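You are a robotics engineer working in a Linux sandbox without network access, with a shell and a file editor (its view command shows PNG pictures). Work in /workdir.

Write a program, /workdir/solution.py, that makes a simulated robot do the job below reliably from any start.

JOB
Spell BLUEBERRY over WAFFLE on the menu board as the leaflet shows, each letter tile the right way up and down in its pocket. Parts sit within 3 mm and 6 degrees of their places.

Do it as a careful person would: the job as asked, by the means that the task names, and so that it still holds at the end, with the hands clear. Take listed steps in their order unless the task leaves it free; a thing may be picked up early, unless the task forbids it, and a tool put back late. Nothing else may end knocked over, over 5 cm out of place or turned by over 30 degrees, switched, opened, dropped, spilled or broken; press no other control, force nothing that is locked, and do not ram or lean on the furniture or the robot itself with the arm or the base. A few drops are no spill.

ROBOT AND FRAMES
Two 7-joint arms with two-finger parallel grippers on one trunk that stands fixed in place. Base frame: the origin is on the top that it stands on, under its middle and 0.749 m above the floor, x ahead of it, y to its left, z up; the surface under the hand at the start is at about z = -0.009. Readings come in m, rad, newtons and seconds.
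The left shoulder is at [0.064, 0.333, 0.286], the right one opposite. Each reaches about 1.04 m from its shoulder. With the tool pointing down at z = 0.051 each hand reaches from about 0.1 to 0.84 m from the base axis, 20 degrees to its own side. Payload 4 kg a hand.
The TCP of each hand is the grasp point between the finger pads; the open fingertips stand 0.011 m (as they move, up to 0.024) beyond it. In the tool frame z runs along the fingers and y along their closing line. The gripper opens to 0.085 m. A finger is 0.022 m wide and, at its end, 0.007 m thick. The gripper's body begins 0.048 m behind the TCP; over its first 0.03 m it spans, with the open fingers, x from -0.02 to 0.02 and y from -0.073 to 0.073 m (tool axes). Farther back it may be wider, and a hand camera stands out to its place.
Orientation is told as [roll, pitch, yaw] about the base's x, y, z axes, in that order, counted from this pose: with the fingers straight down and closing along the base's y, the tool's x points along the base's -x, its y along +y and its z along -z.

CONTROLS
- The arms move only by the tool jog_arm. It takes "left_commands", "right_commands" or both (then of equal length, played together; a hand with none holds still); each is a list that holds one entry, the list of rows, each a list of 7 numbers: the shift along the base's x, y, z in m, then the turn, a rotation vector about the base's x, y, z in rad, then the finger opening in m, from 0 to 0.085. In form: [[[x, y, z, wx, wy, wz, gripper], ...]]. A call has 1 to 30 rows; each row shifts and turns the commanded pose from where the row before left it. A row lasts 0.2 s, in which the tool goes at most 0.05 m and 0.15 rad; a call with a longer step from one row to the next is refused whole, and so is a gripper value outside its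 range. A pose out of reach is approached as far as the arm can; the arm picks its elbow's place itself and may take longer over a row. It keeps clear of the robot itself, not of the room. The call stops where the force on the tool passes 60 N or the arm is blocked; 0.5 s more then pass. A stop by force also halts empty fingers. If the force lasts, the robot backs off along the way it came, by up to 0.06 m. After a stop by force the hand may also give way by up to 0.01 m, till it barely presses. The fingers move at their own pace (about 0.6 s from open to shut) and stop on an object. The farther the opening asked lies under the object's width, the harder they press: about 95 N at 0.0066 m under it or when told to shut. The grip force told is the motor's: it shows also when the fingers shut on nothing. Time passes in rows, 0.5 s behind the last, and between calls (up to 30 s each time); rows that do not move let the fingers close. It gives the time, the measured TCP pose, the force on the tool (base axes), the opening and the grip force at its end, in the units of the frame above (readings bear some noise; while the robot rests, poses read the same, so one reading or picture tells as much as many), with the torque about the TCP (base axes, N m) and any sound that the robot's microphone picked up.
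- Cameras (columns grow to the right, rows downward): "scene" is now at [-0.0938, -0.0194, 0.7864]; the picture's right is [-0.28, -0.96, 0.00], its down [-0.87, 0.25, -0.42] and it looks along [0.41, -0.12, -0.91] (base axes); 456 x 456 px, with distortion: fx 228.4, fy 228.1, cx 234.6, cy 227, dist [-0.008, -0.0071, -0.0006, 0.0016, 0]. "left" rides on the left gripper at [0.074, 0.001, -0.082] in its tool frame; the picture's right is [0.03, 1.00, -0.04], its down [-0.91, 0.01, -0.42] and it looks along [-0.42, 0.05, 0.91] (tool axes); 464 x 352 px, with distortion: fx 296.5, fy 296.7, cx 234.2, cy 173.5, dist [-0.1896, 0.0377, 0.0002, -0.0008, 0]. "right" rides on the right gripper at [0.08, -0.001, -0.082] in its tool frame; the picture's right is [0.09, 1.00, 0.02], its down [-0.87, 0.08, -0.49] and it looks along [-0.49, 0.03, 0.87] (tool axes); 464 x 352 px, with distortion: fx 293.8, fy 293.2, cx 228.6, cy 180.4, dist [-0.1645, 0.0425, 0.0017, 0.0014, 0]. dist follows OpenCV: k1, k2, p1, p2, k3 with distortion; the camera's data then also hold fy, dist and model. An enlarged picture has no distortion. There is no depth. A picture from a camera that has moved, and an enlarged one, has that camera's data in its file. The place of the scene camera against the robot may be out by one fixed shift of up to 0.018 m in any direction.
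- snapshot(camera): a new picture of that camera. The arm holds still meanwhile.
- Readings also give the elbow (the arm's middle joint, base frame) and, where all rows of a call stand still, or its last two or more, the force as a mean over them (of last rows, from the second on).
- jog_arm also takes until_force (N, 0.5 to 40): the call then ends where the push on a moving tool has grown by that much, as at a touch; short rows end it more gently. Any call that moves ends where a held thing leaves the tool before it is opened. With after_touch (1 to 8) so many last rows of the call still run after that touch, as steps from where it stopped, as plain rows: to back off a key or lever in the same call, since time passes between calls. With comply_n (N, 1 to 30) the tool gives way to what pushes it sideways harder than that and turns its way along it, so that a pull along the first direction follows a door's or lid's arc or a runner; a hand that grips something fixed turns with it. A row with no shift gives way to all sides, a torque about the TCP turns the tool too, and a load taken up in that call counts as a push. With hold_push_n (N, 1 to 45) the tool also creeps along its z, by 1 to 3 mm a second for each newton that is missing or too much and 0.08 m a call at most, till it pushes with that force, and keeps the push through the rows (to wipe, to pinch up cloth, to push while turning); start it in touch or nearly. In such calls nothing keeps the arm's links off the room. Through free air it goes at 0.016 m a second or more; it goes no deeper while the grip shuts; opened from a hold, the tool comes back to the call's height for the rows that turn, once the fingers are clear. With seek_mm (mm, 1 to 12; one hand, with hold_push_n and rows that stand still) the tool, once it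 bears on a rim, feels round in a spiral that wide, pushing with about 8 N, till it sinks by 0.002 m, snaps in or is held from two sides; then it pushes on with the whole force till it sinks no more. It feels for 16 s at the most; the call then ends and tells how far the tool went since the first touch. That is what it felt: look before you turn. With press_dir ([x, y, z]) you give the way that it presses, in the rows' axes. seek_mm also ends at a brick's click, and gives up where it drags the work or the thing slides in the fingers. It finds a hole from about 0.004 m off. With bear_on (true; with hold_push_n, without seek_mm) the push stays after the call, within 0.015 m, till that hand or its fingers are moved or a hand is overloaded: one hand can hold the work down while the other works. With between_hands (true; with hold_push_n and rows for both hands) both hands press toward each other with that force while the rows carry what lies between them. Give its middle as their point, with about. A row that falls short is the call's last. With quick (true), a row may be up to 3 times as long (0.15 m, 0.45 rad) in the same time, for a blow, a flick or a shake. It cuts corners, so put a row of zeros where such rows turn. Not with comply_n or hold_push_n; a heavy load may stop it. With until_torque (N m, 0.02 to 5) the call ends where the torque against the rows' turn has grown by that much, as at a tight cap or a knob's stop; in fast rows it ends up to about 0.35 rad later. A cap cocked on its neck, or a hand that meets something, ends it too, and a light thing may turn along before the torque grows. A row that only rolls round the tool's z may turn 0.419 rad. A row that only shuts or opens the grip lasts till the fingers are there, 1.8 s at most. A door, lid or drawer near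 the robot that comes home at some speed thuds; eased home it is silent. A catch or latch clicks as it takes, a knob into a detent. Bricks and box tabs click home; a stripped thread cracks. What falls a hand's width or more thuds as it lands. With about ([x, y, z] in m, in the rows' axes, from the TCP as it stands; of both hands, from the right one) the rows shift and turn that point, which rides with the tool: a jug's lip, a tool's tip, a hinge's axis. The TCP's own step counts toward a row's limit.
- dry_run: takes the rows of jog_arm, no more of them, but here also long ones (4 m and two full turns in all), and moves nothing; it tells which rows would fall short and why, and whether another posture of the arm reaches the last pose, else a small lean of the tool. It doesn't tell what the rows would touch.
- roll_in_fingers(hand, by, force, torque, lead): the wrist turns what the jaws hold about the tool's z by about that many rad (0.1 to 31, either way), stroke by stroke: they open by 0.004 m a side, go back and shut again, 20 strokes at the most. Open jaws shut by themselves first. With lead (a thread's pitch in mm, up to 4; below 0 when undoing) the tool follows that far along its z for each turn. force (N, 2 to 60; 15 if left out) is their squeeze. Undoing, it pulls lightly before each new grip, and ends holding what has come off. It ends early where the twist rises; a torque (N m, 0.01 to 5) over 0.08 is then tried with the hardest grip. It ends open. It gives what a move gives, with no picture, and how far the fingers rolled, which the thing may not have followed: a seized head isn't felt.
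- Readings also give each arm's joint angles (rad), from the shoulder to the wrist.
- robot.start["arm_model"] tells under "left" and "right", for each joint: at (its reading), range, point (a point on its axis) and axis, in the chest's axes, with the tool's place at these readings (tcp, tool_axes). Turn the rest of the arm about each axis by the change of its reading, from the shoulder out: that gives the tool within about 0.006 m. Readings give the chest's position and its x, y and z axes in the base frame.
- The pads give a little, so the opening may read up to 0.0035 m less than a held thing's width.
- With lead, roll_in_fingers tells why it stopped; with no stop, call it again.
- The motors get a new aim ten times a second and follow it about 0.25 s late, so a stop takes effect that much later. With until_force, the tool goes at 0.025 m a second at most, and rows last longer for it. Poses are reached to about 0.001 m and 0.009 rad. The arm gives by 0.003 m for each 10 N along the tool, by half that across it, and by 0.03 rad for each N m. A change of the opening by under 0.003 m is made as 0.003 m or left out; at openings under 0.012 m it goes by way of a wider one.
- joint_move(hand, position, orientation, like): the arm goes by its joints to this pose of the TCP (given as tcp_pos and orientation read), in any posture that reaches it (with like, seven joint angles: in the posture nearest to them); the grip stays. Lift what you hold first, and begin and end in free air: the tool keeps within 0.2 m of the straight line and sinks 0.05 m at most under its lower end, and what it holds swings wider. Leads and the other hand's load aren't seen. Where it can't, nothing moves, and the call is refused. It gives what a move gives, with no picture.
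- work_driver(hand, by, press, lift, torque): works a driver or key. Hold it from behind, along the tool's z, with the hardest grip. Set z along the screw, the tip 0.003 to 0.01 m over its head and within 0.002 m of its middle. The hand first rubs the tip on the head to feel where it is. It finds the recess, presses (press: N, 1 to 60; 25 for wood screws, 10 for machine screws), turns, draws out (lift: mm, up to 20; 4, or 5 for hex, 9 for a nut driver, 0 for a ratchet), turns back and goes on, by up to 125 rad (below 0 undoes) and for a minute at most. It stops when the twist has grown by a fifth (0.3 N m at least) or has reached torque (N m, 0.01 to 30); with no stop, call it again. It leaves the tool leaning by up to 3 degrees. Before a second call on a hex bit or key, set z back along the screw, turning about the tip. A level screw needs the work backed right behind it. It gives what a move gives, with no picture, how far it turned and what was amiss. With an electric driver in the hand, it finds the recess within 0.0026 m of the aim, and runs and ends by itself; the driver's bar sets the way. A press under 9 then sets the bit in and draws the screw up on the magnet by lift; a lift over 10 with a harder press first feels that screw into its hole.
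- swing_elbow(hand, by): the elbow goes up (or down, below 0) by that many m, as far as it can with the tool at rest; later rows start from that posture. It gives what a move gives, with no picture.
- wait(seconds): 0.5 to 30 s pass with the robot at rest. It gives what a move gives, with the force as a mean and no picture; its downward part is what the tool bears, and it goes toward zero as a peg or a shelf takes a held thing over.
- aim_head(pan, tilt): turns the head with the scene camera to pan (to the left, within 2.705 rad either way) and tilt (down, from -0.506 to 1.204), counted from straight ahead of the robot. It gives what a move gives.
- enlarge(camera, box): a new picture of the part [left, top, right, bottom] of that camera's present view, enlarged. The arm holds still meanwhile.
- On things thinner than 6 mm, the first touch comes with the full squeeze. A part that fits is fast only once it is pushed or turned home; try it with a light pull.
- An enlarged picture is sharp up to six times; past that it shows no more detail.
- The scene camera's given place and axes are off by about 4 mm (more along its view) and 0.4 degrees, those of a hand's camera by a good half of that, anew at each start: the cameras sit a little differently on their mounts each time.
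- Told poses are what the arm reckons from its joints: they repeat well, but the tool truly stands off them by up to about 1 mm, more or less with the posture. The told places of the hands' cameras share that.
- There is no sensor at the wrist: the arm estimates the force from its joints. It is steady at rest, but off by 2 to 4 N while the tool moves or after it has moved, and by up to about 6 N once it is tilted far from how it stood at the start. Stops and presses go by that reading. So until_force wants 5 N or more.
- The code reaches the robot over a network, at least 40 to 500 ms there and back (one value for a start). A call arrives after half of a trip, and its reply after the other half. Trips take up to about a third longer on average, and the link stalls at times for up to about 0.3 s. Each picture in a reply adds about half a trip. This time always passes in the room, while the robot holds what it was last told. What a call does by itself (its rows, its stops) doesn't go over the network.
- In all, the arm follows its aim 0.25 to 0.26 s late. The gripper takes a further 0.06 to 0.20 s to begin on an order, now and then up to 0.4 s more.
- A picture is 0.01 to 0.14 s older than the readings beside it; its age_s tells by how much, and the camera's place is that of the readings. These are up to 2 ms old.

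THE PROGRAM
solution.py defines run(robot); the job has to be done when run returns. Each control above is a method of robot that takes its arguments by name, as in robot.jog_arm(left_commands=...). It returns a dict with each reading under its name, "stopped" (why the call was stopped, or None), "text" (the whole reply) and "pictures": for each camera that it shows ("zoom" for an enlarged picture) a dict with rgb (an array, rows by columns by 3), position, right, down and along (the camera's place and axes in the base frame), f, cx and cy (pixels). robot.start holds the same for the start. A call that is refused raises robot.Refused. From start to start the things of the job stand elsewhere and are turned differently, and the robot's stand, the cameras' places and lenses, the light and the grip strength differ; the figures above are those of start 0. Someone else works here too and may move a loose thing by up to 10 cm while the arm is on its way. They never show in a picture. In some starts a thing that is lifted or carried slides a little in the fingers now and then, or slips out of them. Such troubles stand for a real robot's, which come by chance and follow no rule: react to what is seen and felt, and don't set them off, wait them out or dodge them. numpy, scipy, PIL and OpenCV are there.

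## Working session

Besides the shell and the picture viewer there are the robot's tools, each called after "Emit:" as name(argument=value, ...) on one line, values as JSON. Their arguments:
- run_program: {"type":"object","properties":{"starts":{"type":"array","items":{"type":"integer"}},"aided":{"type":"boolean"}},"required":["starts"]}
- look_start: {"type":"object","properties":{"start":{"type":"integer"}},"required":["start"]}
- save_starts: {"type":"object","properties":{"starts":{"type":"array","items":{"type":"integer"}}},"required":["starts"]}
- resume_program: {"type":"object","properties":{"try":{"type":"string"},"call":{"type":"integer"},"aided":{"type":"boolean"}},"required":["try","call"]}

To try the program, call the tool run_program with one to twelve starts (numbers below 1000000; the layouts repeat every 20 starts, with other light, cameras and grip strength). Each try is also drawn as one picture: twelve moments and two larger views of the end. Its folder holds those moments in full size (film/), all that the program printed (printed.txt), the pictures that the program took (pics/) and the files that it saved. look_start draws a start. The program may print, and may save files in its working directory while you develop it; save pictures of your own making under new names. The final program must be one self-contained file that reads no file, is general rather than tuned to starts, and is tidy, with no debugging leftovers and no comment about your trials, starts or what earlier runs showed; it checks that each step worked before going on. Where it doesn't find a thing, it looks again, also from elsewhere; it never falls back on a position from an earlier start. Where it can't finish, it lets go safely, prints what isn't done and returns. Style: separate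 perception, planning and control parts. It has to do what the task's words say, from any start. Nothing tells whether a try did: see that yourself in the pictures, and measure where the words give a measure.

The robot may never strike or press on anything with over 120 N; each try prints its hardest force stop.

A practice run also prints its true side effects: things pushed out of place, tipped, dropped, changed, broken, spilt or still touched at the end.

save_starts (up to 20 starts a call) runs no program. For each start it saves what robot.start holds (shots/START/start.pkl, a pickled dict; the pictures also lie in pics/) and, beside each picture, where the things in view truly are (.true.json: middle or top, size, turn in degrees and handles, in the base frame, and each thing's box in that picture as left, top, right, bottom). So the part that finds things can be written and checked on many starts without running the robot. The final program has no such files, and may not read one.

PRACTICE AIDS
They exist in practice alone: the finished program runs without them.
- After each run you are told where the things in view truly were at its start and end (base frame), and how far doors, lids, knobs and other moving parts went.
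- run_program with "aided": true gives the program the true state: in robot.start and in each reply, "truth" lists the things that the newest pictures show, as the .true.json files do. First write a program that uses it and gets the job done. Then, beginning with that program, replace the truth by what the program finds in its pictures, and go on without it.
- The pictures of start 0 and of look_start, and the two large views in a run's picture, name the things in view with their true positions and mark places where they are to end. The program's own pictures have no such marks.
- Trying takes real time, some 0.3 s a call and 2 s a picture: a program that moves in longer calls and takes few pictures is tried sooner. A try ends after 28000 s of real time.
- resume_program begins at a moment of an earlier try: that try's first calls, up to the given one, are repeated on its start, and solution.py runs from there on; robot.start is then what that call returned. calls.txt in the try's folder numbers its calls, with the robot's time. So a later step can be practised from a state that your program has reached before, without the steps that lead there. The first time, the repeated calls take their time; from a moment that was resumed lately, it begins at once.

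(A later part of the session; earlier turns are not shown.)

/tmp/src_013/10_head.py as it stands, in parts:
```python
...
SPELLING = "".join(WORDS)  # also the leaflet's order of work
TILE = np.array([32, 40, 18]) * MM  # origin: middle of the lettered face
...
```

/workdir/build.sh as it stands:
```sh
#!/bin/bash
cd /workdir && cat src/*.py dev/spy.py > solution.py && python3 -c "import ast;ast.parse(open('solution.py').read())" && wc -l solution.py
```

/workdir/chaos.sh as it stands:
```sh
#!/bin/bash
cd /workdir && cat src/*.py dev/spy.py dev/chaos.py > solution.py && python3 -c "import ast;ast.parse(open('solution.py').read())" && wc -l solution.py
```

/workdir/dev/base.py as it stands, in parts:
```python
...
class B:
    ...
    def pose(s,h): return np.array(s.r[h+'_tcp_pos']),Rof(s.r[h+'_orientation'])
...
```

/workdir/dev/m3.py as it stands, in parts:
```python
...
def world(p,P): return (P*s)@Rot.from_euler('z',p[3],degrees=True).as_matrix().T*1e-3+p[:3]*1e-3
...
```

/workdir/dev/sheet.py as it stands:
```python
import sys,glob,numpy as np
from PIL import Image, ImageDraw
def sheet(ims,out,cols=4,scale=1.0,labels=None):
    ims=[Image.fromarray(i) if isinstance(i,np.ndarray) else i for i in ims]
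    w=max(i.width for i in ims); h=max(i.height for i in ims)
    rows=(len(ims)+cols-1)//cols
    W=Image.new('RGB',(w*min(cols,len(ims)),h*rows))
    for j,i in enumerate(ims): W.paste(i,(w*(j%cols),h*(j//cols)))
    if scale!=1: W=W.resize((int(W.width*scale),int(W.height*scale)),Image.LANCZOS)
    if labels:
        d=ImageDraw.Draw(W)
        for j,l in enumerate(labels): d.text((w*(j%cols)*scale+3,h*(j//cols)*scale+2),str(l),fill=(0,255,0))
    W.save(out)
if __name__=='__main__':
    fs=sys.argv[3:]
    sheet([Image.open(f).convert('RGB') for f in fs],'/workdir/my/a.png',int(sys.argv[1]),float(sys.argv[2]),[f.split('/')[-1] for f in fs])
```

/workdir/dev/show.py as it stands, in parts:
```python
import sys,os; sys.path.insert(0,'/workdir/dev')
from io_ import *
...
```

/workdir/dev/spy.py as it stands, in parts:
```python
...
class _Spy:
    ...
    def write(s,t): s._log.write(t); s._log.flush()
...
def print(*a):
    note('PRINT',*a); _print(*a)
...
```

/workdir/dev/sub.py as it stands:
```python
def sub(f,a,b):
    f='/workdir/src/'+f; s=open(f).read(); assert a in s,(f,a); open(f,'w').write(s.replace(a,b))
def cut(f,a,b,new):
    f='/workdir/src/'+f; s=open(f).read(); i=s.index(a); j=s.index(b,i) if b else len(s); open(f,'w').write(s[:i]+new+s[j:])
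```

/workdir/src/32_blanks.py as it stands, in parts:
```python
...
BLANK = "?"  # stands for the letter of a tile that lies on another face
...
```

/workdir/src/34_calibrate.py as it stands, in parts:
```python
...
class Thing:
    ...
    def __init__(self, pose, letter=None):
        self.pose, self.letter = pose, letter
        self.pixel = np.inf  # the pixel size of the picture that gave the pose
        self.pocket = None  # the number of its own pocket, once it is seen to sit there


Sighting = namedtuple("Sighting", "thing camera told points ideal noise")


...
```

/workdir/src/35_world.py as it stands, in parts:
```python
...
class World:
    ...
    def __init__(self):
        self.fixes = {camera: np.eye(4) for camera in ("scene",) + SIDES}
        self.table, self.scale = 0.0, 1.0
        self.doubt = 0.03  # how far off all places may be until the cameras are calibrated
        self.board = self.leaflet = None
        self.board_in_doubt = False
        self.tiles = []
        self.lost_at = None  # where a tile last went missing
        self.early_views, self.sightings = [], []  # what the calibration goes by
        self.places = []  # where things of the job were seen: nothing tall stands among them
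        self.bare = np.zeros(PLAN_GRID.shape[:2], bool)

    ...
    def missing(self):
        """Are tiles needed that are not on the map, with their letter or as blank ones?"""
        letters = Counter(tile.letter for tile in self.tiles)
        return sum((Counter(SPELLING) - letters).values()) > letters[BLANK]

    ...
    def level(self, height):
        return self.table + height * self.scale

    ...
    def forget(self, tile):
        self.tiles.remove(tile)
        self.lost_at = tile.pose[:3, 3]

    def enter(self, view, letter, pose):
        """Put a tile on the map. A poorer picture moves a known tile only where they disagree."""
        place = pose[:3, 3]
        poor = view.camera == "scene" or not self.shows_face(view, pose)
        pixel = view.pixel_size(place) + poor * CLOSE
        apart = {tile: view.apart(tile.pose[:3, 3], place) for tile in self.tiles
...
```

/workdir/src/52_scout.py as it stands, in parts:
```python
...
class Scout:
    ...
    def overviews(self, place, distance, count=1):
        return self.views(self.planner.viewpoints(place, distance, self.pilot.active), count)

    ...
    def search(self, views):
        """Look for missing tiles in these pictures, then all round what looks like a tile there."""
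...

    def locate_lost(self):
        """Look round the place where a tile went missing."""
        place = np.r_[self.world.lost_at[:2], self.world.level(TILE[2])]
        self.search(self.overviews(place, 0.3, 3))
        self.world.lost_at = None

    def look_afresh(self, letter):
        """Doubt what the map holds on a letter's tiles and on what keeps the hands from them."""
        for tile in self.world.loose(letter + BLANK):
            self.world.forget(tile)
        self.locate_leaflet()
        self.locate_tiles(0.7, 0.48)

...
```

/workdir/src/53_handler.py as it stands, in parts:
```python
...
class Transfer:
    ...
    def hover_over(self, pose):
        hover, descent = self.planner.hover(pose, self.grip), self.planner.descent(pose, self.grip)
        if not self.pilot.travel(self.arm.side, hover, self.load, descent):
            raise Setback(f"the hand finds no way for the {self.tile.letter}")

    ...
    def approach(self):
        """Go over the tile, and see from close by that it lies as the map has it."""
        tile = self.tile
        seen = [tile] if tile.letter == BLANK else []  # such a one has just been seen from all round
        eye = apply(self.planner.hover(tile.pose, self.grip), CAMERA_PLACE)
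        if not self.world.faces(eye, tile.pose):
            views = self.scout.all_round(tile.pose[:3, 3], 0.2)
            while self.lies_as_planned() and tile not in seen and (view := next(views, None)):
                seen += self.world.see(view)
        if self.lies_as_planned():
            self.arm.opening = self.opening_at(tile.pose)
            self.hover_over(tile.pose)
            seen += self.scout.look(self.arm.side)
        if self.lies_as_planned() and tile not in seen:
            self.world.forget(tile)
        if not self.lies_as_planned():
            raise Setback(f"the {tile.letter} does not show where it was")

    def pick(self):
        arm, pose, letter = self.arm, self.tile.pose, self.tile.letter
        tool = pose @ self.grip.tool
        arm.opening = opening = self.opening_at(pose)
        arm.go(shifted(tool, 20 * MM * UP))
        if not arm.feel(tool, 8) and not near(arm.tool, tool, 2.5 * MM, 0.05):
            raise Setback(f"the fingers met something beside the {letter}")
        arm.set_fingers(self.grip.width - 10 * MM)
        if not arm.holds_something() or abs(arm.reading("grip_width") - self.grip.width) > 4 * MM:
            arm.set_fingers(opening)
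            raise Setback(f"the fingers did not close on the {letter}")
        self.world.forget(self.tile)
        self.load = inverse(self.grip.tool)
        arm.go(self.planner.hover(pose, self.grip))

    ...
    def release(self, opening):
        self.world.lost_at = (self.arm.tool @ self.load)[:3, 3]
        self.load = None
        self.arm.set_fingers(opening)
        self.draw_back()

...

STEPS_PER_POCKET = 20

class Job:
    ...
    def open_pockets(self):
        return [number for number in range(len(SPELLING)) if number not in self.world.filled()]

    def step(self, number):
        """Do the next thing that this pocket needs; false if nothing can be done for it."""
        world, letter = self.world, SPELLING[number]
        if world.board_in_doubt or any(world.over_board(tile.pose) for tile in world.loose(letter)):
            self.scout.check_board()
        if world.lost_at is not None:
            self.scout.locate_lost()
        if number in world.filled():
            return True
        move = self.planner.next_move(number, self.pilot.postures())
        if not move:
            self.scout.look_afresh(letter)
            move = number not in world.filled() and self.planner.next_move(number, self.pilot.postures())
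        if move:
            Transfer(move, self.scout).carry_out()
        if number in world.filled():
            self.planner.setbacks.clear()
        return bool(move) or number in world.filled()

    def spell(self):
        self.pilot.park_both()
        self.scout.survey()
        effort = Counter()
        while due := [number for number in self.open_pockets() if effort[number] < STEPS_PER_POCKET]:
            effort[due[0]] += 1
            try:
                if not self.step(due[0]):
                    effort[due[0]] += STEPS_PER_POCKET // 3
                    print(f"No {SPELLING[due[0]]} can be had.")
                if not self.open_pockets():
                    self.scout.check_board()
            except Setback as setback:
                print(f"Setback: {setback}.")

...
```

```bash
cd /workdir && cat src/50_arms.py src/51_pilot.py dev/spy.py dev/chaos.py dev/rep.sh dev/drops.sh dev/seg.sh dev/sub.py
```

```text
# =============================================================================
# Control: arms and cameras
# =============================================================================

class Setback(Exception):
    """A step did not work. The job looks again and goes on from what it sees."""


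class Link:
    """The robot and its latest readings."""

    def __init__(self, robot):
        self.robot = robot
        self.readings = dict(robot.start)

    def call(self, name, **arguments):
        try:
            reply = getattr(self.robot, name)(**arguments)
        except self.robot.Refused as refusal:
            raise Setback(f"{name} was refused: {refusal}") from refusal
        self.readings.update(reply)
        return reply


class Arm:
    """One arm with its gripper."""

    def __init__(self, link, side):
        self.link, self.side = link, side
        chest = frame(link.readings["chest position"], np.transpose(link.readings["chest axes"]))
        self.chain = Chain(link.readings["arm_model"][side], chest)
        self.opening = FULL_OPENING
        self.aim = self.tool  # rows count from the commanded pose, which is only estimated
        self.calls_since_stop = 0

    def reading(self, name):
        return self.link.readings[f"{self.side}_{name}"]

    @property
    def tool(self):
        axes = Rotation.from_euler("xyz", self.reading("orientation")).as_matrix()
        return frame(self.reading("tcp_pos"), axes @ TOOL_DOWN)

    @property
    def posture(self):
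        return self.chain.posture(np.array(self.reading("joint angles")))

    def balls(self, with_wrist):
        hand = hand_balls(self.reading("grip_width"))
        hand = np.r_[hand, WRIST_BALLS] if with_wrist else hand
        return np.r_[placed(self.tool, hand), self.chain.link_balls(self.posture)]

    def holds_something(self):
        return self.reading("grip_width") > self.opening + 3 * MM and self.reading("finger_force") > 5

    def start_afresh(self):
        self.aim, self.calls_since_stop = self.tool, 0

    def commands(self, tools):
        rows = [np.r_[np.concatenate(step_between(a, b)), self.opening].tolist()
                for a, b in zip([self.aim] + tools, tools)]
        return {f"{self.side}_commands": [rows]}

    def can_follow(self, tools):
        """Ask the robot, which knows its own body best."""
        thinned = tools[::-1][::len(tools) // 30 + 1][::-1]
        return "fall short" not in self.link.call("dry_run", **self.commands(thinned))["text"]

    def jog(self, tools, **options):
        """Go through the poses, one a row; false if the arm was stopped or fell short."""
        for first in range(0, len(tools), 30):
            part = tools[first:first + 30]
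            stopped = self.link.call("jog_arm", **self.commands(part), **options)["stopped"]
            note("off", np.concatenate(step_between(part[-1], self.tool)) * 1e3)
            if stopped or not near(part[-1], self.tool, 0.008, 0.05):
                self.start_afresh()
                return False
            self.aim = part[-1]
        if not options:
            self.calls_since_stop += 1
            shift, rotvec = np.array(step_between(self.aim, self.tool)) / min(self.calls_since_stop, 3)
            self.aim = frame(self.aim[:3, 3] + shift, turn(rotvec) @ self.aim[:3, :3])
        return True

    def follow(self, tools):
        held = self.holds_something()
        if not self.jog(tools + tools[-1:]):
            lost = held and not self.holds_something()
            raise Setback(f"the {self.side} hand " + ("lost its tile" if lost else "was held up"))

    def go(self, tool):
        self.follow(straight(self.aim, tool, 0.015))

    def go_by_joints(self, tool):
        orientation = Rotation.from_matrix(tool[:3, :3] @ TOOL_DOWN).as_euler("xyz")
        self.link.call("joint_move", hand=self.side, position=tool[:3, 3].tolist(),
                       orientation=orientation.tolist())
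        self.start_afresh()

    def feel(self, tool, force):
        """Go slowly to a pose; false if the hand met something on the way."""
        return self.jog(straight(self.aim, tool, 2.5 * MM), until_force=force)

    def press(self, tool):
        """Push down into a pose with about 20 N, which is what the arm's give makes of it."""
        deeper = shifted(tool, -5 * MM * UP)
        self.jog(straight(self.aim, deeper, 2 * MM) + [deeper, deeper, tool], until_force=35)

    def set_fingers(self, opening):
        self.opening = opening
        self.link.call("jog_arm", **self.commands([self.aim] * 3))

    def raise_elbow(self):
        """Bring the elbow back up once it has wandered far to one side."""
        shoulder, elbow, wrist = self.posture.joints[[1, 3, 5]]
        if abs((elbow - shoulder) @ unit(np.cross(UP, wrist - shoulder))) > 0.12:
            self.link.call("swing_elbow", hand=self.side, by=0.3)
            self.start_afresh()


class Cameras:
    """Takes pictures and turns them into views."""

    def __init__(self, link, arms, world):
        self.link, self.arms, self.world = link, arms, world

    def view(self, camera, picture):
        balls = np.concatenate([arm.balls(side != camera) for side, arm in self.arms.items()])
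        return View(camera, picture, self.world.fixes[camera], np.r_[balls, HEAD_MAST_BALLS])

    def snapshot(self, camera):
        return self.view(camera, self.link.call("snapshot", camera=camera)["pictures"][camera])

    def zoom(self, scene, place, radius):
        """The part of the scene camera's view round a place, enlarged."""
        half = min(radius / scene.pixel_size(place), scene.size.min() / 2 - 1)
        middle = np.clip(scene.project(place), half, scene.size - 1 - half)
        box = np.r_[middle - half, middle + half].astype(int).tolist()
        return self.view("scene", self.link.call("enlarge", camera="scene", box=box)["pictures"]["zoom"])


class Pilot:
    """Takes the hands about. One arm works while the other is parked."""

    def __init__(self, arms, planner):
        self.arms, self.planner = arms, planner
        self.active = None  # the side of the arm that is not parked

    def postures(self):
        return {side: arm.posture for side, arm in self.arms.items()}

    def travel(self, side, goal, load=None, then=()):
        """Take a hand to a pose by a clear route; false if there is none."""
        arm = self.arms[side]
        routes = self.planner.room(side).routes(arm.posture, arm.aim, goal, arm.opening, load, then)
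        for tools, _ in itertools.islice(routes, 4):
            if self.active != side:
                self.park()
                self.active = side
            if arm.can_follow(tools + list(then)):
                arm.follow(tools)
                return True
        return False

    @staticmethod
    def rise(arm):
        """Go up from wherever the hand is, drawing in as far as the arm's reach asks for."""
        start = to_polar(arm.chain, arm.aim)
        top = np.r_[start[0], np.clip(start[1], 0.3, 0.55), max(start[2], HIGH), start[3:]]
        arm.jog(curved(arm.chain, [start, top]))

    def park(self):
        if self.active:
            arm, parking = self.arms[self.active], self.planner.parking(self.active)
            if not self.travel(arm.side, parking):
                self.rise(arm)
                arm.raise_elbow()
                if not self.travel(arm.side, parking):
                    arm.go_by_joints(parking)
            arm.raise_elbow()
            self.active = None

    def park_both(self):
        for arm in self.arms.values():
            self.rise(arm)
        for side in SIDES:
            self.active = side
            self.park()




# ---- development wrapper (not part of the final program)
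import pickle as _pk, time as _tm, sys as _sys, traceback as _tb
class _Spy:
    def __init__(s,robot):
        s._r=robot; s.start=robot.start; s.Refused=robot.Refused; s._log=open('log.txt','w'); s._f=open('calls.pkl','wb'); s._n=0
        s._dump('start',{},robot.start)
    def _dump(s,name,k,r):
        r=dict(r); r['pictures']={c:{**p,'rgb':cv2.imencode('.png',p['rgb'])[1]} for c,p in r.get('pictures',{}).items()}
        _pk.dump((s._n,name,k,r),s._f); s._f.flush()
    def write(s,t): s._log.write(t); s._log.flush()
    def flush(s): pass
    def __getattr__(s,name):
        def call(**k):
            s._n+=1
            try: r=getattr(s._r,name)(**k)
            except Exception as e:
                s.write('  #%d %s REFUSED %s\n'%(s._n,name,e)); raise
            s._dump(name,k,r)
            ex=[l[:170] for l in r['text'].split('\n') if not l.startswith(('time:','left_','right_','chest','head','truth','taken','every row')) and 'joints allow' not in l and 'times; it has' not in l]
            hs=[h for h in('left','right') if h+'_commands' in k or k.get('hand')==h]
            o=' '.join('%s n%d %s %s q%s F%s w%s/%s'%(h[0],len(k.get(h+'_commands',[[]])[0]),r[h+'_tcp_pos'],r[h+'_orientation'],np.round(r[h+'_joint angles'],1).tolist(),r[h+'_ft_force'],r[h+'_grip_width'],r[h+'_finger_force']) for h in hs if h+'_tcp_pos' in r).replace(', ',',')
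            s.write('  #%d %s t%s %s %s %s\n'%(s._n,name,r.get('time',''),{a:b for a,b in k.items() if 'commands' not in a} or '',o,ex or ''))
            return r
        return call
_run=run
def note(*a):
    _SPY.write('. '+' '.join(str(np.round(x,4).tolist()) if isinstance(x,(np.ndarray,float)) else str(x) for x in a)+'\n')
_print=print
def print(*a):
    note('PRINT',*a); _print(*a)
def run(robot):
    global _SPY
    _SPY=_Spy(robot); t=_tm.process_time()
    try: _run(_SPY)
    except Exception:
        _SPY.write(_tb.format_exc()); raise
    note('cpu',_tm.process_time()-t)
_view=Cameras.view
def _spy_view(self,camera,picture):
    w=self.world
    with open('world.pkl','ab') as f: _pk.dump((_SPY._n,dict(fixes=w.fixes,table=w.table,scale=w.scale,doubt=w.doubt,board=w.board and w.board.pose,leaflet=w.leaflet and w.leaflet.planes,tiles=[(t.letter,t.pose,t.pocket,t.pixel) for t in w.tiles],places=np.array(w.places,np.float32),bare=np.packbits(w.bare))),f)
    return _view(self,camera,picture)
Cameras.view=_spy_view
def note(*a):
    _SPY.write('. '+' '.join(str([float('%.3g'%v) if abs(v)<.99 and x.size!=6 else round(float(v),1) for v in x.ravel()]) if isinstance(x,np.ndarray) else '%.3g'%x if isinstance(x,float) else str(x) for x in a).replace(', ',' ')+'\n')
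# ---- development only: lets carried tiles fall, to practise recovery
_CH=dict(p=0.6,most=8,board=1,inner=-0.0095)
_rng=None; _drops=0; _world=None
_view2=Cameras.view
def _chaos_view(self,camera,picture):
    global _world; _world=self.world; return _view2(self,camera,picture)
Cameras.view=_chaos_view
_call=Link.call
def _chaos_call(self,name,**k):
    global _rng,_drops
    if _rng is None: _rng=np.random.default_rng(int(abs(self.readings['pictures']['scene']['f'])*1000)+_SEED)
    if _SPY._n>1500: raise SystemExit('cap')
    h=next((h for h in SIDES if h+'_commands' in k),None)
    if name=='jog_arm' and len(k)==1 and _drops<_CH['most'] and self.readings[h+'_finger_force']>5:
        rows=np.array(k[h+'_commands'][0]); w=self.readings[h+'_grip_width']
        P=np.array(self.readings[h+'_tcp_pos'])+np.cumsum(rows[:,:3],0)
        if len(rows)>6 and rows[0,6]<w-0.003 and _rng.random()<_CH['p']:
            over=[i for i in range(len(rows)) if _CH['inner']<_world.board_box().distance(np.r_[P[i,:2],_world.table+0.011])<0.015]
            if over or _rng.random()>_CH['board']:
                i=max(0,_rng.choice(over if over and _rng.random()<_CH['board'] else range(len(rows)))-1)
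                shut=rows[0,6]; rows=rows[:i+4].copy(); rows[i:,6]=w+0.008
                _call(self,name,**{h+'_commands':[rows.tolist()]})
                r=_call(self,name,**{h+'_commands':[[[0,0,0,0,0,0,shut]]*2]})
                _drops+=1; note('CHAOS',apply(inverse(_world.board.pose),P[min(i+1,len(P)-1)])*1e3)
                return {**r,'stopped':'the held thing left the tool'}
    return _call(self,name,**k)
Link.call=_chaos_call
_SEED=0
#!/bin/bash
# short report of runs matching a prefix
for d in /workdir/runs/$1*; do f=$d/log.txt; echo "== $(basename $d) $(grep -h '^. cpu' $f) moves $(grep -c MOVE $f) short $(grep -c 'fall short' $f) cal $(grep calibrated $f | awk '{printf "%s/%s ",$3,$4}') minheld $(grep 'held match' $f | awk '{print $4}' | sort -n | head -1) pressed $(grep '^. pressed' $f | awk '{printf "%s ",$5}')"
awk '/^  #/{c=$1} /sought/{print "  ",c,p,$0} {if($2=="seat")p=$3" "$4" "$5} /left the tool|REFUSED|Traceback/{print "  ",c,"SLIP/REF",substr($0,length($0)-60)} /CHAOS/{print "  ",c,$0} /PRINT/{if($3!="Done:")print "  ",c,$0} /MOVE/{m=1} /gone [A-Z]/{if(m)print "  ",c,$0}' $f | cut -c1-170; done
#!/bin/bash
for d in /workdir/runs/$1*; do echo "== $(basename $d) $(grep -h '^. cpu' $d/log.txt)"; awk '/^  #/{c=$1} /CHAOS|left the tool/{print c,"DROP",$3,$4; m=1; k=0} /new tile/{if(m&&k++<1||$NF>5)print "   ",c,$0} /PRINT|blank|ink|Traceback|Error/{if($0!~/lost its/)print "   ",c,$0} /MOVE/{if($4=="?"||$7>40||$7<-40)print "   ",c,$0}' $d/log.txt | cut -c1-110; done
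#!/bin/bash
awk -v a=$2 -v b=$3 '/^  #/{c=substr($1,2)+0} c>=a&&c<=b&&/^\. (tiles|new|MOVE|PRINT|seat|held|blank|ink|CHAOS|pressed)/{if($2=="tiles"&&$NF=="gone"){printf "[%s %s] ",c,$3}else print c,$0}' /workdir/runs/$1/log.txt | cut -c1-${4:-330}
def sub(f,a,b):
    f='/workdir/src/'+f; s=open(f).read(); assert a in s,(f,a); open(f,'w').write(s.replace(a,b))
def cut(f,a,b,new):
    f='/workdir/src/'+f; s=open(f).read(); i=s.index(a); j=s.index(b,i) if b else len(s); open(f,'w').write(s[:i]+new+s[j:])
```

```bash
cd /workdir && cp -r src /tmp/src_017 && cat > /tmp/e.py <<'EOF'
import sys; sys.path.insert(0,'/workdir/dev')
from sub import *
sub('34_calibrate.py','''        self.pocket = None  # the number of its own pocket, once it is seen to sit there
''','''        self.pocket = None  # the number of its own pocket, once it is seen to sit there

    def __str__(self):
        return "upturned tile" if self.letter == BLANK else self.letter or "board"
''')
sub('35_world.py','self.lost_at = None  # where a tile last went missing','self.trail = []  # where tiles were last had that may be missing now')
sub('35_world.py','''        self.tiles.remove(tile)
        self.lost_at = tile.pose[:3, 3]
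''','''        self.tiles.remove(tile)
        self.mark_trail(tile.pose)

    def mark_trail(self, pose):
        place = np.r_[pose[:2, 3], self.level(TILE[2])]
        self.trail = [other for other in self.trail if np.linalg.norm(other - place) > 0.05]
        self.trail.append(place)
''')
cut('52_scout.py','    def locate_lost(self):','    def look_afresh','''    def follow_trail(self):
        """Look for missing tiles round the places where tiles were last had, the latest first."""
        places, self.world.trail = self.world.trail, []
        while places and self.world.missing():
            self.search(self.overviews(places.pop(), 0.3, 3))

''')
sub('53_handler.py','self.world.lost_at = (self.arm.tool @ self.load)[:3, 3]','self.world.mark_trail(self.arm.tool @ self.load)')
sub('53_handler.py','''        if world.lost_at is not None:
            self.scout.locate_lost()
''','''        self.scout.follow_trail()
''')
sub('53_handler.py','STEPS_PER_POCKET = 20','''MOST_STEPS = 80
MOST_SEARCHES = 3  # for one pocket's tile''')
cut('53_handler.py','        effort = Counter()','                if not self.open_pockets():','''        in_vain = Counter()
        for _ in range(MOST_STEPS):
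            number = next((n for n in self.open_pockets() if in_vain[n] < MOST_SEARCHES), None)
            if number is None:
                return
            try:
                if not self.step(number):
                    in_vain[number] += 1
                    print(f"No {SPELLING[number]} can be had.")
''')
s=open('/workdir/src/53_handler.py').read()
s=s.replace('{self.tile.letter}','{self.tile}').replace('{tile.letter}','{tile}').replace('the {letter}','the {self.tile}')
s=s.replace('arm, pose, letter = self.arm, self.tile.pose, self.tile.letter','arm, pose = self.arm, self.tile.pose')
open('/workdir/src/53_handler.py','w').write(s)
EOF
python3 /tmp/e.py && grep -n "lost_at" -r src dev/*.py; ./chaos.sh; ls runs; dev/drops.sh 017 | head -90
```

```text
2244 solution.py
002_start1
003_start0
005_start3
006_start3
007_start3
008_start15
008_start19
008_start2
009_start11
010_start11
011_start15
011_start2
011_start3
011_start5
012_start100
012_start101
012_start104
012_start114
012_start115
012_start117
012_start118
012_start119
013_start120
013_start126
013_start127
013_start128
013_start129
013_start130
013_start131
013_start132
013_start133
013_start136
014_start127
015_start127
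016_start126
016_start127
016_start129
016_start131
017_start120
017_start127
017_start129
== 017_start120 . cpu 4.64e+03
#94 DROP [-94.6 88.8
    #136 . blank 0.763 10 [0.447 -0.138 0.0202] [0.105 0.049 1.0]
    #136 . ink 0.00664 0.16
    #136 . MOVE None ? left 1 -158 1 11.8 [0.448 -0.14 -0.00747] [0.477 0.105 -0.00811]
    #137 . PRINT Setback: the ? does not show where it was.
    #177 . blank 0.763 10 [0.447 -0.141 0.0202] [0.13 0.0401 1.0]
    #177 . ink 0.00679 0.16
    #177 . MOVE None ? right 1 180 1 11.8 [0.448 -0.14 -0.00744] [0.477 0.105 -0.00811]
    #178 . PRINT Setback: the ? does not show where it was.
    #218 . blank 0.761 10 [0.447 -0.141 0.0202] [0.0652 0.0309 1.0]
    #218 . ink 0.00645 0.16
    #218 . MOVE None ? left 3 158 1 12 [0.447 -0.141 -0.00712] [0.477 0.105 -0.00811]
    #219 . PRINT Setback: the ? does not show where it was.
    #259 . blank 0.75 10 [0.447 -0.141 0.0202] [0.125 0.0198 1.0]
    #259 . ink 0.00677 0.16
    #259 . MOVE None ? left 1 180 1 12.6 [0.447 -0.14 -0.00803] [0.477 0.105 -0.00811]
    #260 . PRINT Setback: the ? does not show where it was.
    #300 . blank 0.756 10 [0.447 -0.141 0.0202] [0.133 0.0275 1.0]
    #300 . ink 0.00674 0.16
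    #300 . MOVE None ? right 1 180 1 12.7 [0.448 -0.14 -0.00758] [0.477 0.105 -0.00811]
    #301 . PRINT Setback: the ? does not show where it was.
    #341 . blank 0.758 10 [0.447 -0.141 0.0202] [0.0835 0.012 1.0]
    #341 . ink 0.00628 0.16
    #341 . MOVE None ? left 3 180 1 13.2 [0.447 -0.14 -0.00778] [0.477 0.105 -0.00811]
    #342 . PRINT Setback: the ? does not show where it was.
    #382 . blank 0.758 10 [0.447 -0.141 0.0202] [0.137 -0.00039 1.0]
    #382 . ink 0.00623 0.16
    #382 . MOVE None ? right 1 180 1 14.5 [0.448 -0.14 -0.00787] [0.477 0.105 -0.00811]
    #383 . PRINT Setback: the ? does not show where it was.
    #423 . blank 0.756 10 [0.447 -0.141 0.0202] [0.132 0.0327 1.0]
    #423 . ink 0.0062 0.16
    #423 . MOVE None ? left 1 -158 1 15.4 [0.448 -0.14 -0.00761] [0.477 0.105 -0.00811]
    #424 . PRINT Setback: the ? does not show where it was.
    #464 . blank 0.76 10 [0.447 -0.141 0.0202] [0.0628 0.011 1.0]
    #464 . ink 0.00637 0.16
    #464 . MOVE None ? right 3 180 1 14.9 [0.448 -0.141 -0.00751] [0.477 0.105 -0.00811]
    #465 . PRINT Setback: the ? does not show where it was.
    #505 . blank 0.756 10 [0.447 -0.141 0.0202] [0.0582 0.0303 1.0]
    #505 . ink 0.00687 0.16
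    #505 . MOVE None ? right 3 180 1 16.7 [0.448 -0.141 -0.0073] [0.477 0.105 -0.00811]
    #506 . PRINT Setback: the ? does not show where it was.
    #546 . blank 0.754 10 [0.447 -0.141 0.0202] [0.128 0.0373 1.0]
    #546 . ink 0.00642 0.16
    #546 . MOVE None ? left 3 158 1 17.8 [0.448 -0.14 -0.0074] [0.477 0.105 -0.00811]
    #547 . PRINT Setback: the ? does not show where it was.
    #587 . blank 0.764 10 [0.447 -0.141 0.0202] [0.0678 0.0503 1.0]
    #587 . ink 0.0064 0.16
    #587 . MOVE None ? right 3 -158 1 20.1 [0.447 -0.141 -0.0074] [0.477 0.105 -0.00811]
    #588 . PRINT Setback: the ? does not show where it was.
    #628 . blank 0.759 10 [0.447 -0.141 0.0202] [0.116 0.00757 1.0]
    #628 . ink 0.0066 0.16
    #628 . MOVE None ? left 1 180 1 23.8 [0.448 -0.141 -0.00794] [0.477 0.105 -0.00811]
    #629 . PRINT Setback: the ? does not show where it was.
    #669 . blank 0.751 10 [0.447 -0.141 0.0202] [0.142 -5.73e-05 0.99]
    #669 . ink 0.00646 0.16
    #669 . MOVE None ? right 1 180 1 26.5 [0.448 -0.14 -0.00811] [0.477 0.105 -0.00811]
    #670 . PRINT Setback: the ? does not show where it was.
    #710 . blank 0.742 10 [0.447 -0.141 0.0202] [0.146 0.0387 0.989]
    #710 . ink 0.00674 0.16
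    #710 . MOVE None ? left 3 180 1 33.5 [0.447 -0.14 -0.00826] [0.477 0.105 -0.00811]
    #711 . PRINT Setback: the ? does not show where it was.
    #751 . blank 0.746 10 [0.447 -0.141 0.0202] [0.132 -0.00542 1.0]
    #751 . ink 0.00639 0.16
    #751 . MOVE None ? right 3 -158 1 37.1 [0.448 -0.14 -0.00829] [0.477 0.105 -0.00811]
    #752 . PRINT Setback: the ? does not show where it was.
    #792 . blank 0.745 10 [0.447 -0.141 0.0202] [0.127 -0.00058 1.0]
    #792 . ink 0.00622 0.16
    #792 . MOVE None ? left 1 -158 1 55.9 [0.448 -0.14 -0.00846] [0.477 0.105 -0.00811]
    #793 . PRINT Setback: the ? does not show where it was.
    #833 . blank 0.752 10 [0.447 -0.141 0.0202] [0.059 0.0342 1.0]
    #833 . ink 0.00616 0.16
    #833 . MOVE None ? right 3 180 1 57.8 [0.448 -0.141 -0.0077] [0.477 0.105 -0.00811]
    #834 . PRINT Setback: the ? does not show where it was.
    #874 . blank 0.752 10 [0.447 -0.141 0.0202] [-0.0957 0.0361 1.0]
    #874 . ink 0.00596 0.16
    #874 . MOVE None ? left 3 -158 1 93.4 [0.448 -0.143 -0.00823] [0.477 0.105 -0.00811]
    #875 . PRINT Setback: the ? does not show where it was.
    #915 . blank 0.744 10 [0.447 -0.141 0.0202] [-0.112 0.0292 1.0]
    #915 . ink 0.00617 0.16
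    #915 . MOVE None ? right 1 -158 1 94.5 [0.448 -0.143 -0.00786] [0.477 0.105 -0.00811]
    #916 . PRINT Setback: the ? does not show where it was.
    #956 . blank 0.744 10 [0.447 -0.141 0.0202] [0.113 -0.0116 1.0]
    #956 . ink 0.00719 0.16
    #978 . new tile L [0.344 -0.0808 0.024] -93.6 0
    #1019 . blank 0.765 10 [0.447 -0.141 0.0202] [0.107 -0.00838 1.0]
    #1019 . ink 0.00621 0.16
    #1019 . MOVE None ? left 1 180 1 12.2 [0.448 -0.14 -0.00819] [0.177 -0.135 -0.00811]
    #1020 . PRINT Setback: the ? does not show where it was.
    #1060 . blank 0.76 10 [0.447 -0.141 0.0202] [0.134 0.0278 1.0]
```

```bash
cd /workdir && rm -rf runs/017_start*/calls.pkl runs/017_start*/pics runs/017_start*/world.pkl; du -sh runs; sed -i 's/_SPY._n>1500/_SPY._n>500/' dev/chaos.py && ./chaos.sh
```

```text
2.4G	runs
2244 solution.py
```

Emit:
run_program(starts=[120], aided=true)

```text
start 120: the program crashed; ended at 865 s after 501 calls; force stops 0; side effects: none; picture: runs/018_start120/film.png
truly, at the start (base frame, m): menu board middle [0.318, -0.191, 0.002], turned -94.0 degrees; letter b tile middle [0.167, 0.054, 0.0], turned -84.0 degrees; letter l tile middle [0.334, -0.505, 0.0], turned 57.0 degrees; letter u tile middle [0.531, 0.034, 0.0], turned 4.0 degrees; letter b tile middle [0.434, -0.642, 0.0], turned 26.0 degrees; letter e tile middle [0.29, 0.097, 0.0], turned 74.0 degrees; letter r tile middle [0.358, 0.103, 0.0], turned -98.0 degrees; letter r tile middle [0.26, -0.41, 0.0], turned -119.0 degrees; letter y tile middle [0.399, 0.152, 0.0], turned -110.0 degrees; letter w tile middle [0.476, -0.499, 0.0], turned -44.0 degrees; letter a tile middle [0.396, -0.432, 0.0], turned 16.0 degrees; letter f tile middle [0.33, 0.329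, 0.0], turned 85.0 degrees; letter f tile middle [0.217, 0.147, 0.0], turned -164.0 degrees; letter l tile middle [0.317, -0.571, 0.0], turned 7.0 degrees; letter e tile middle [0.428, 0.043, 0.0], turned -158.0 degrees; leaflet middle [0.6, -0.238, 0.133], turned -92.0 degrees
truly, at the end (base frame, m): menu board middle [0.318, -0.191, 0.002], turned -94.0 degrees; letter b tile middle [0.345, -0.045, 0.014], turned -94.0 degrees; letter l tile middle [0.334, -0.505, 0.0], turned 57.0 degrees; letter u tile middle [0.34, -0.119, 0.014], turned -94.0 degrees; letter e tile middle [0.178, -0.596, 0.0], turned 4.0 degrees; letter b tile middle [0.476, 0.105, 0.0], turned 45.0 degrees; letter e tile middle [0.29, 0.097, 0.0], turned 74.0 degrees; letter r tile middle [0.358, 0.103, 0.0], turned -98.0 degrees; letter r tile middle [0.26, -0.41, 0.0], turned -119.0 degrees; letter y tile middle [0.399, 0.152, 0.0], turned -110.0 degrees; letter w tile middle [0.476, -0.499, 0.0], turned -44.0 degrees; letter a tile middle [0.396, -0.432, 0.0], turned 16.0 degrees; letter f tile middle [0.33, 0.329, 0.0], turned 85.0 degrees; letter f tile middle [0.217, 0.147, 0.0], turned -164.0 degrees; letter l tile middle [0.343, -0.082, 0.014], turned -94.0 degrees; letter e tile middle [0.477, 0.178, 0.006], turned 90.0 degrees
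Setback: the right hand lost its tile.
Setback: the right hand lost its tile.
Setback: the L does not show where it was.
Setback: the left hand lost its tile.
Setback: the left hand lost its tile.
Setback: the left hand lost its tile.
Setback: the left hand lost its tile.
Setback: the left hand lost its tile.
Setback: the left hand lost its tile.
cap
```

```bash
cd /workdir; dev/drops.sh 018; dev/seg.sh 018_start120 90 500 200 | grep -v "^\[" | cut -c1-260 | head -120
```

```text
== 018_start120 
#93 DROP [-94.8 88.2
    #113 . new tile B [0.452 -0.107 0.00652] 160 89.6
    #113 . MOVE None B left 0 90 1 7.82 [0.452 -0.107 0.00652] [0.471 0.099 0.00639]
    #140 . new tile B [0.471 0.098 0.00666] 45 89.1
    #141 . MOVE None B left 0 45 1 3.72 [0.471 0.098 0.00666] [0.477 0.105 0.00827]
#187 DROP [109.4 113.6
    #227 . blank 0.852 9 [0.465 -0.33 0.0196] [0.0616 0.0425 1.0]
    #227 . ink 0.00773 0.16
    #227 . MOVE None ? right 1 -135 1 12.4 [0.465 -0.335 -0.00795] [0.417 -0.532 0.0102]
    #263 . new tile L [0.421 -0.526 0.018] -176 90.5
    #263 . MOVE None L right 1 45 1 4.13 [0.421 -0.526 0.018] [0.507 -0.57 0.00827]
    #267 . PRINT Setback: the L does not show where it was.
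    #267 . MOVE None L right 1 45 1 5.19 [0.416 -0.529 0.0113] [0.507 -0.57 0.00827]
#343 DROP [-179.8 81.8
    #348 . new tile E [0.441 0.0386 0.00827] -159 0
#358 DROP [-175.5 90.2
    #363 . new tile E [0.429 0.0467 0.00827] -129 8.54e-07
#373 DROP [-183.9 83.0
    #378 . new tile E [0.415 0.0318 0.00827] -76.8 0
#388 DROP [-173.0 71.8
    #393 . new tile E [0.4 0.0245 0.00827] -90.6 0
#403 DROP [-158.9 58.2
    #408 . new tile E [0.402 0.0107 0.00827] -110 8.54e-07
#418 DROP [-149.2 58.7
    #467 . blank 0.879 10 [0.42 0.027 0.0196] [-0.0606 -0.00329 1.0]
    #467 . ink 0.00566 0.16
    #467 . MOVE None ? left 2 -135 1 10.6 [0.422 0.0321 -0.00879] [0.477 0.172 0.00639]
93 . CHAOS [-94.8 88.2 60.2]
135 . new tile U [0.531 0.0341 0.00827] 3.76 8.54e-07
140 . new tile B [0.471 0.098 0.00666] 45 89.1
156 . new tile B [0.476 0.105 0.00827] 44.9 0
173 . pressed [-0.1 -0.3 1.1 -5.3 0.4 -5.5] [-0.1 -1.9 -0.7]
176 . new tile B [0.346 -0.0444 0.0234] -93.9 0
227 . ink 0.00773 0.16
227 . MOVE None ? right 1 -135 1 12.4 [0.465 -0.335 -0.00795] [0.417 -0.532 0.0102]
267 . MOVE None L right 1 45 1 5.19 [0.416 -0.529 0.0113] [0.507 -0.57 0.00827]
282 . new tile L [0.506 -0.57 0.00827] 134 1.21e-06
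298 . new tile L [0.343 -0.0812 0.0234] -93.8 1.21e-06
317 . new tile U [0.552 0.105 0.00827] 0.113 1.21e-06
330 . pressed [-0.2 0.0 0.4 0.3 -0.0 -2.4] [1.1 -0.1 -1.8]
333 . new tile U [0.341 -0.119 0.0234] -94.1 1.21e-06
348 . new tile E [0.441 0.0386 0.00827] -159 0
363 . new tile E [0.429 0.0467 0.00827] -129 8.54e-07
378 . new tile E [0.415 0.0318 0.00827] -76.8 0
393 . new tile E [0.4 0.0245 0.00827] -90.6 0
408 . new tile E [0.402 0.0107 0.00827] -110 8.54e-07
467 . ink 0.00566 0.16
467 . MOVE None ? left 2 -135 1 10.6 [0.422 0.0321 -0.00879] [0.477 0.172 0.00639]
```

```bash
cd /workdir && awk '/^  #/{c=substr($1,2)+0} c>=227&&c<=283' runs/018_start120/log.txt | grep -v "dry_run\|^. off\|board" | cut -c1-210; cat dev/show.py
```

```text
  #227 snapshot t {'camera': 'right'}  
. tiles APRW gone 
. blank 0.852 9 [0.465 -0.33 0.0196] [0.0616 0.0425 1.0]
. ink 0.00773 0.16
. MOVE None ? right 1 -135 1 12.4 [0.465 -0.335 -0.00795] [0.417 -0.532 0.0102]
  #229 jog_arm t445.1  r n18 [0.4556,-0.351,0.0665] [-0.087,0.745,-2.222] q[-1.2,0.9,-0.8,2.2,-0.5,0.3,2.0] F[-0.2,1.0,1.0] w0.0404/0.1 
  #230 snapshot t {'camera': 'right'}  
. tiles  gone 
  #231 jog_arm t446.6  r n3 [0.4561,-0.3511,0.041] [-0.089,0.745,-2.223] q[-1.1,1.0,-0.8,2.2,-0.4,0.3,2.0] F[-0.1,1.3,-0.6] w0.0404/0.1 
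  #232 jog_arm t448.8 {'until_force': 8} r n8 [0.4556,-0.3506,0.0211] [-0.086,0.738,-2.229] q[-1.1,1.1,-0.8,2.2,-0.4,0.2,2.0] F[-1.0,0.3,0.4] w0.0404/0.1 
  #233 jog_arm t450.4  r n3 [0.4555,-0.3507,0.0213] [-0.086,0.738,-2.229] q[-1.1,1.1,-0.8,2.2,-0.4,0.2,2.0] F[-1.2,0.5,0.9] w0.0307/49.7 
  #234 jog_arm t452.1  r n5 [0.4555,-0.3511,0.0666] [-0.086,0.738,-2.229] q[-1.2,0.9,-0.8,2.2,-0.4,0.3,2.0] F[0.4,0.9,-1.6] w0.0307/49.7 
  #236 jog_arm t457.6  r n24 [0.4171,-0.5595,0.0727] [-0.005,-0.787,1.576] q[-0.8,1.0,0.2,1.4,-0.6,1.5,-0.3] F[0.7,2.4,0.8] w0.0307/49.7 
  #237 snapshot t {'camera': 'right'}  
. tiles LW gone 
  #238 jog_arm t459.5  r n3 [0.4167,-0.5602,0.0491] [-0.005,-0.787,1.578] q[-0.8,1.0,0.2,1.4,-0.6,1.5,-0.3] F[-0.2,0.9,1.2] w0.0307/49.9 
  #239 jog_arm t461.9 {'until_force': 12} r n9 [0.417,-0.5604,0.0315] [0.0,-0.791,1.569] q[-0.8,1.1,0.2,1.4,-0.6,1.5,-0.3] F[-1.6,0.9,7.5] w0.0307/49.8 
. seat [0.0 -0.4 1.3 5.6 -0.0 -1.8] [-1.4 0.0 6.3]
  #240 jog_arm t463.9  r n3 [0.4169,-0.5606,0.0314] [-0.002,-0.792,1.572] q[-0.8,1.1,0.2,1.4,-0.6,1.5,-0.3] F[-0.8,0.5,1.5] w0.04/0.2 
  #241 jog_arm t465.3  r n4 [0.4168,-0.56,0.0746] [0.0,-0.782,1.571] q[-0.8,1.0,0.2,1.4,-0.6,1.5,-0.3] F[0.3,1.7,1.4] w0.04/0.2 
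  #242 snapshot t {'camera': 'right'}  
. tiles LWA gone 
  #244 jog_arm t470.4  r n18 [0.3883,-0.5318,0.1998] [0.0,0.448,3.134] q[-0.9,0.1,-0.2,2.2,-0.6,0.5,1.3] F[-0.7,1.8,-2.0] w0.0852/0.1 
  #245 snapshot t {'camera': 'right'}  
. tiles ALW gone 
  #247 jog_arm t473.9  r n8 [0.3967,-0.5524,0.1996] [0.002,0.445,-2.358] q[-1.1,0.4,-0.2,1.9,-0.4,1.0,1.9] F[0.2,1.9,-0.4] w0.0852/0.1 
  #248 snapshot t {'camera': 'right'}  
. tiles PRALW gone 
  #250 jog_arm t477.5  r n8 [0.4174,-0.5609,0.2003] [-0.002,0.448,-1.569] q[-1.0,0.6,-0.3,1.5,-0.1,1.4,2.3] F[-1.3,1.1,-0.2] w0.0852/0.2 
  #251 snapshot t {'camera': 'right'}  
. tiles PARLWEK gone 
  #253 jog_arm t484.6  r n15 [0.3868,-0.5398,0.1611] [-0.004,0.452,-3.14] q[-1.0,0.3,-0.2,2.3,-0.8,0.4,1.5] F[-0.1,2.3,-1.4] w0.0852/0.0 
  #254 snapshot t {'camera': 'right'}  
. tiles ALW gone 
  #256 jog_arm t487.6  r n8 [0.3958,-0.5616,0.1606] [0.003,0.45,-2.356] q[-1.1,0.5,-0.3,1.9,-0.4,0.9,2.0] F[0.1,1.4,0.2] w0.0852/0.0 
  #257 snapshot t {'camera': 'right'}  
. tiles PARLW gone 
  #259 jog_arm t491.6  r n11 [0.471,-0.54,0.1213] [0.005,-0.303,3.142] q[-0.3,0.8,0.2,1.4,-0.0,1.2,0.5] F[-0.2,2.3,0.5] w0.0852/0.2 
  #260 snapshot t {'camera': 'right'}  
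. tiles WALE gone 
  #262 jog_arm t495.0  r n8 [0.455,-0.5017,0.1212] [-0.004,-0.3,-2.356] q[-0.2,0.6,0.1,1.7,0.3,1.0,0.9] F[0.0,0.9,0.4] w0.0852/0.1 
  #263 snapshot t {'camera': 'right'}  
. new tile L [0.421 -0.526 0.018] -176 90.5
. tiles APLWL gone 
. MOVE None L right 1 45 1 4.13 [0.421 -0.526 0.018] [0.507 -0.57 0.00827]
  #265 jog_arm t499.0  r n10 [0.4206,-0.5148,0.0739] [0.0,-0.792,-1.504] q[0.4,0.8,0.4,2.2,1.2,0.6,0.4] F[1.1,1.2,-1.6] w0.0408/0.1 
  #266 snapshot t {'camera': 'right'}  
. tiles LLW gone 
  #267 snapshot t {'camera': 'right'}  
. tiles LWL gone 
. PRINT Setback: the L does not show where it was.
. MOVE None L right 1 45 1 5.19 [0.416 -0.529 0.0113] [0.507 -0.57 0.00827]
  #269 jog_arm t502.0  r n2 [0.4156,-0.5195,0.0762] [0.002,-0.715,-1.515] q[0.3,0.7,0.4,2.2,1.2,0.5,0.5] F[0.9,1.9,-1.2] w0.0408/0.0 
  #270 snapshot t {'camera': 'right'}  
. tiles LWL gone 
  #271 jog_arm t503.9  r n3 [0.4164,-0.5189,0.0528] [-0.009,-0.69,-1.522] q[0.3,0.8,0.4,2.2,1.2,0.5,0.5] F[-0.4,0.6,-1.0] w0.0408/0.1 
  #272 jog_arm t506.1 {'until_force': 8} r n8 [0.4163,-0.5195,0.0326] [-0.009,-0.69,-1.522] q[0.3,0.8,0.4,2.2,1.2,0.4,0.4] F[-0.4,1.8,-1.5] w0.0408/0.1 
  #273 jog_arm t507.5  r n3 [0.4162,-0.5195,0.0326] [-0.009,-0.69,-1.522] q[0.3,0.8,0.4,2.2,1.2,0.4,0.4] F[-0.4,1.8,-1.3] w0.03/46.8 
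  #274 jog_arm t508.9  r n4 [0.4159,-0.5192,0.0769] [-0.009,-0.69,-1.522] q[0.3,0.7,0.3,2.2,1.1,0.5,0.6] F[0.6,2.4,-1.4] w0.03/46.9 
  #276 jog_arm t513.0  r n16 [0.4925,-0.5847,0.0634] [-0.002,0.787,-2.358] q[-1.4,1.0,-0.7,1.7,-0.3,0.7,2.0] F[-0.8,1.3,-0.2] w0.03/47.0 
  #277 snapshot t {'camera': 'right'}  
. held match 0.916 [1.1 0.7 -6.2 65.1 -35.3 2.8]
. tiles W gone 
  #278 jog_arm t514.7  r n3 [0.4918,-0.5832,0.047] [0.028,0.717,-2.335] q[-1.3,1.0,-0.7,1.7,-0.3,0.6,2.0] F[-0.8,1.0,-0.8] w0.03/47.2 
  #279 jog_arm t517.1 {'until_force': 12} r n9 [0.4923,-0.5839,0.0274] [0.026,0.723,-2.335] q[-1.3,1.1,-0.7,1.7,-0.3,0.6,2.0] F[-1.9,0.5,3.7] w0.03/47.2 
. seat [-0.1 -0.3 -0.0 7.4 -4.9 6.2] [-1.1 -0.5 4.5]
  #280 jog_arm t518.9  r n3 [0.4923,-0.5838,0.0273] [0.025,0.724,-2.337] q[-1.3,1.1,-0.7,1.7,-0.3,0.6,2.0] F[-0.6,0.8,-0.6] w0.04/0.1 
  #281 jog_arm t520.1  r n3 [0.4918,-0.5833,0.0642] [0.032,0.716,-2.342] q[-1.4,1.0,-0.7,1.7,-0.3,0.7,1.9] F[-1.5,-0.4,-0.6] w0.04/0.1 
  #282 snapshot t {'camera': 'right'}  
. new tile L [0.506 -0.57 0.00827] 134 1.21e-06
. tiles WL gone 
  #283 swing_elbow t522.4 {'hand': 'right', 'by': 0.3} r n0 [0.4922,-0.5831,0.0638] [0.03,0.717,-2.341] q[-1.1,0.9,-0.3,1.7,-0.8,0.8,2.3] F[-0.1,0.9,-1.1] w0.04/0.1 ['right hand out of reach, approached as far 
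. MOVE 1 L right 0 0 0 0.31 [0.506 -0.57 0.00827] [0.342 -0.082 0.0234]
import sys,os; sys.path.insert(0,'/workdir/dev')
from io_ import *
from sheet import sheet
if os.path.exists('/workdir/my/a.png'): os.remove('/workdir/my/a.png')
ims=[];L=[]; N=[int(a) for a in sys.argv[3:] if a.isdigit()]
for a in sys.argv[3:]:
    if not a.isdigit(): C={c[0]:c for c in calls(glob.glob('/workdir/runs/'+a+'*')[0] if not os.path.isdir('/workdir/runs/'+a) else "/workdir/runs/"+a,min(N),max(N)+20)}; continue
    n=int(a)
    while C[n][1] not in('snapshot','enlarge'): n+=1
    ims.append(list(C[n][3]['pictures'].values())[0]['rgb']); L.append(str(n))
sheet(ims,'/workdir/my/a.png',int(sys.argv[1]),float(sys.argv[2]),L)
```

```bash
cd /workdir && ./build.sh && cp -r src /tmp/src_019
```

```text
2216 solution.py
```

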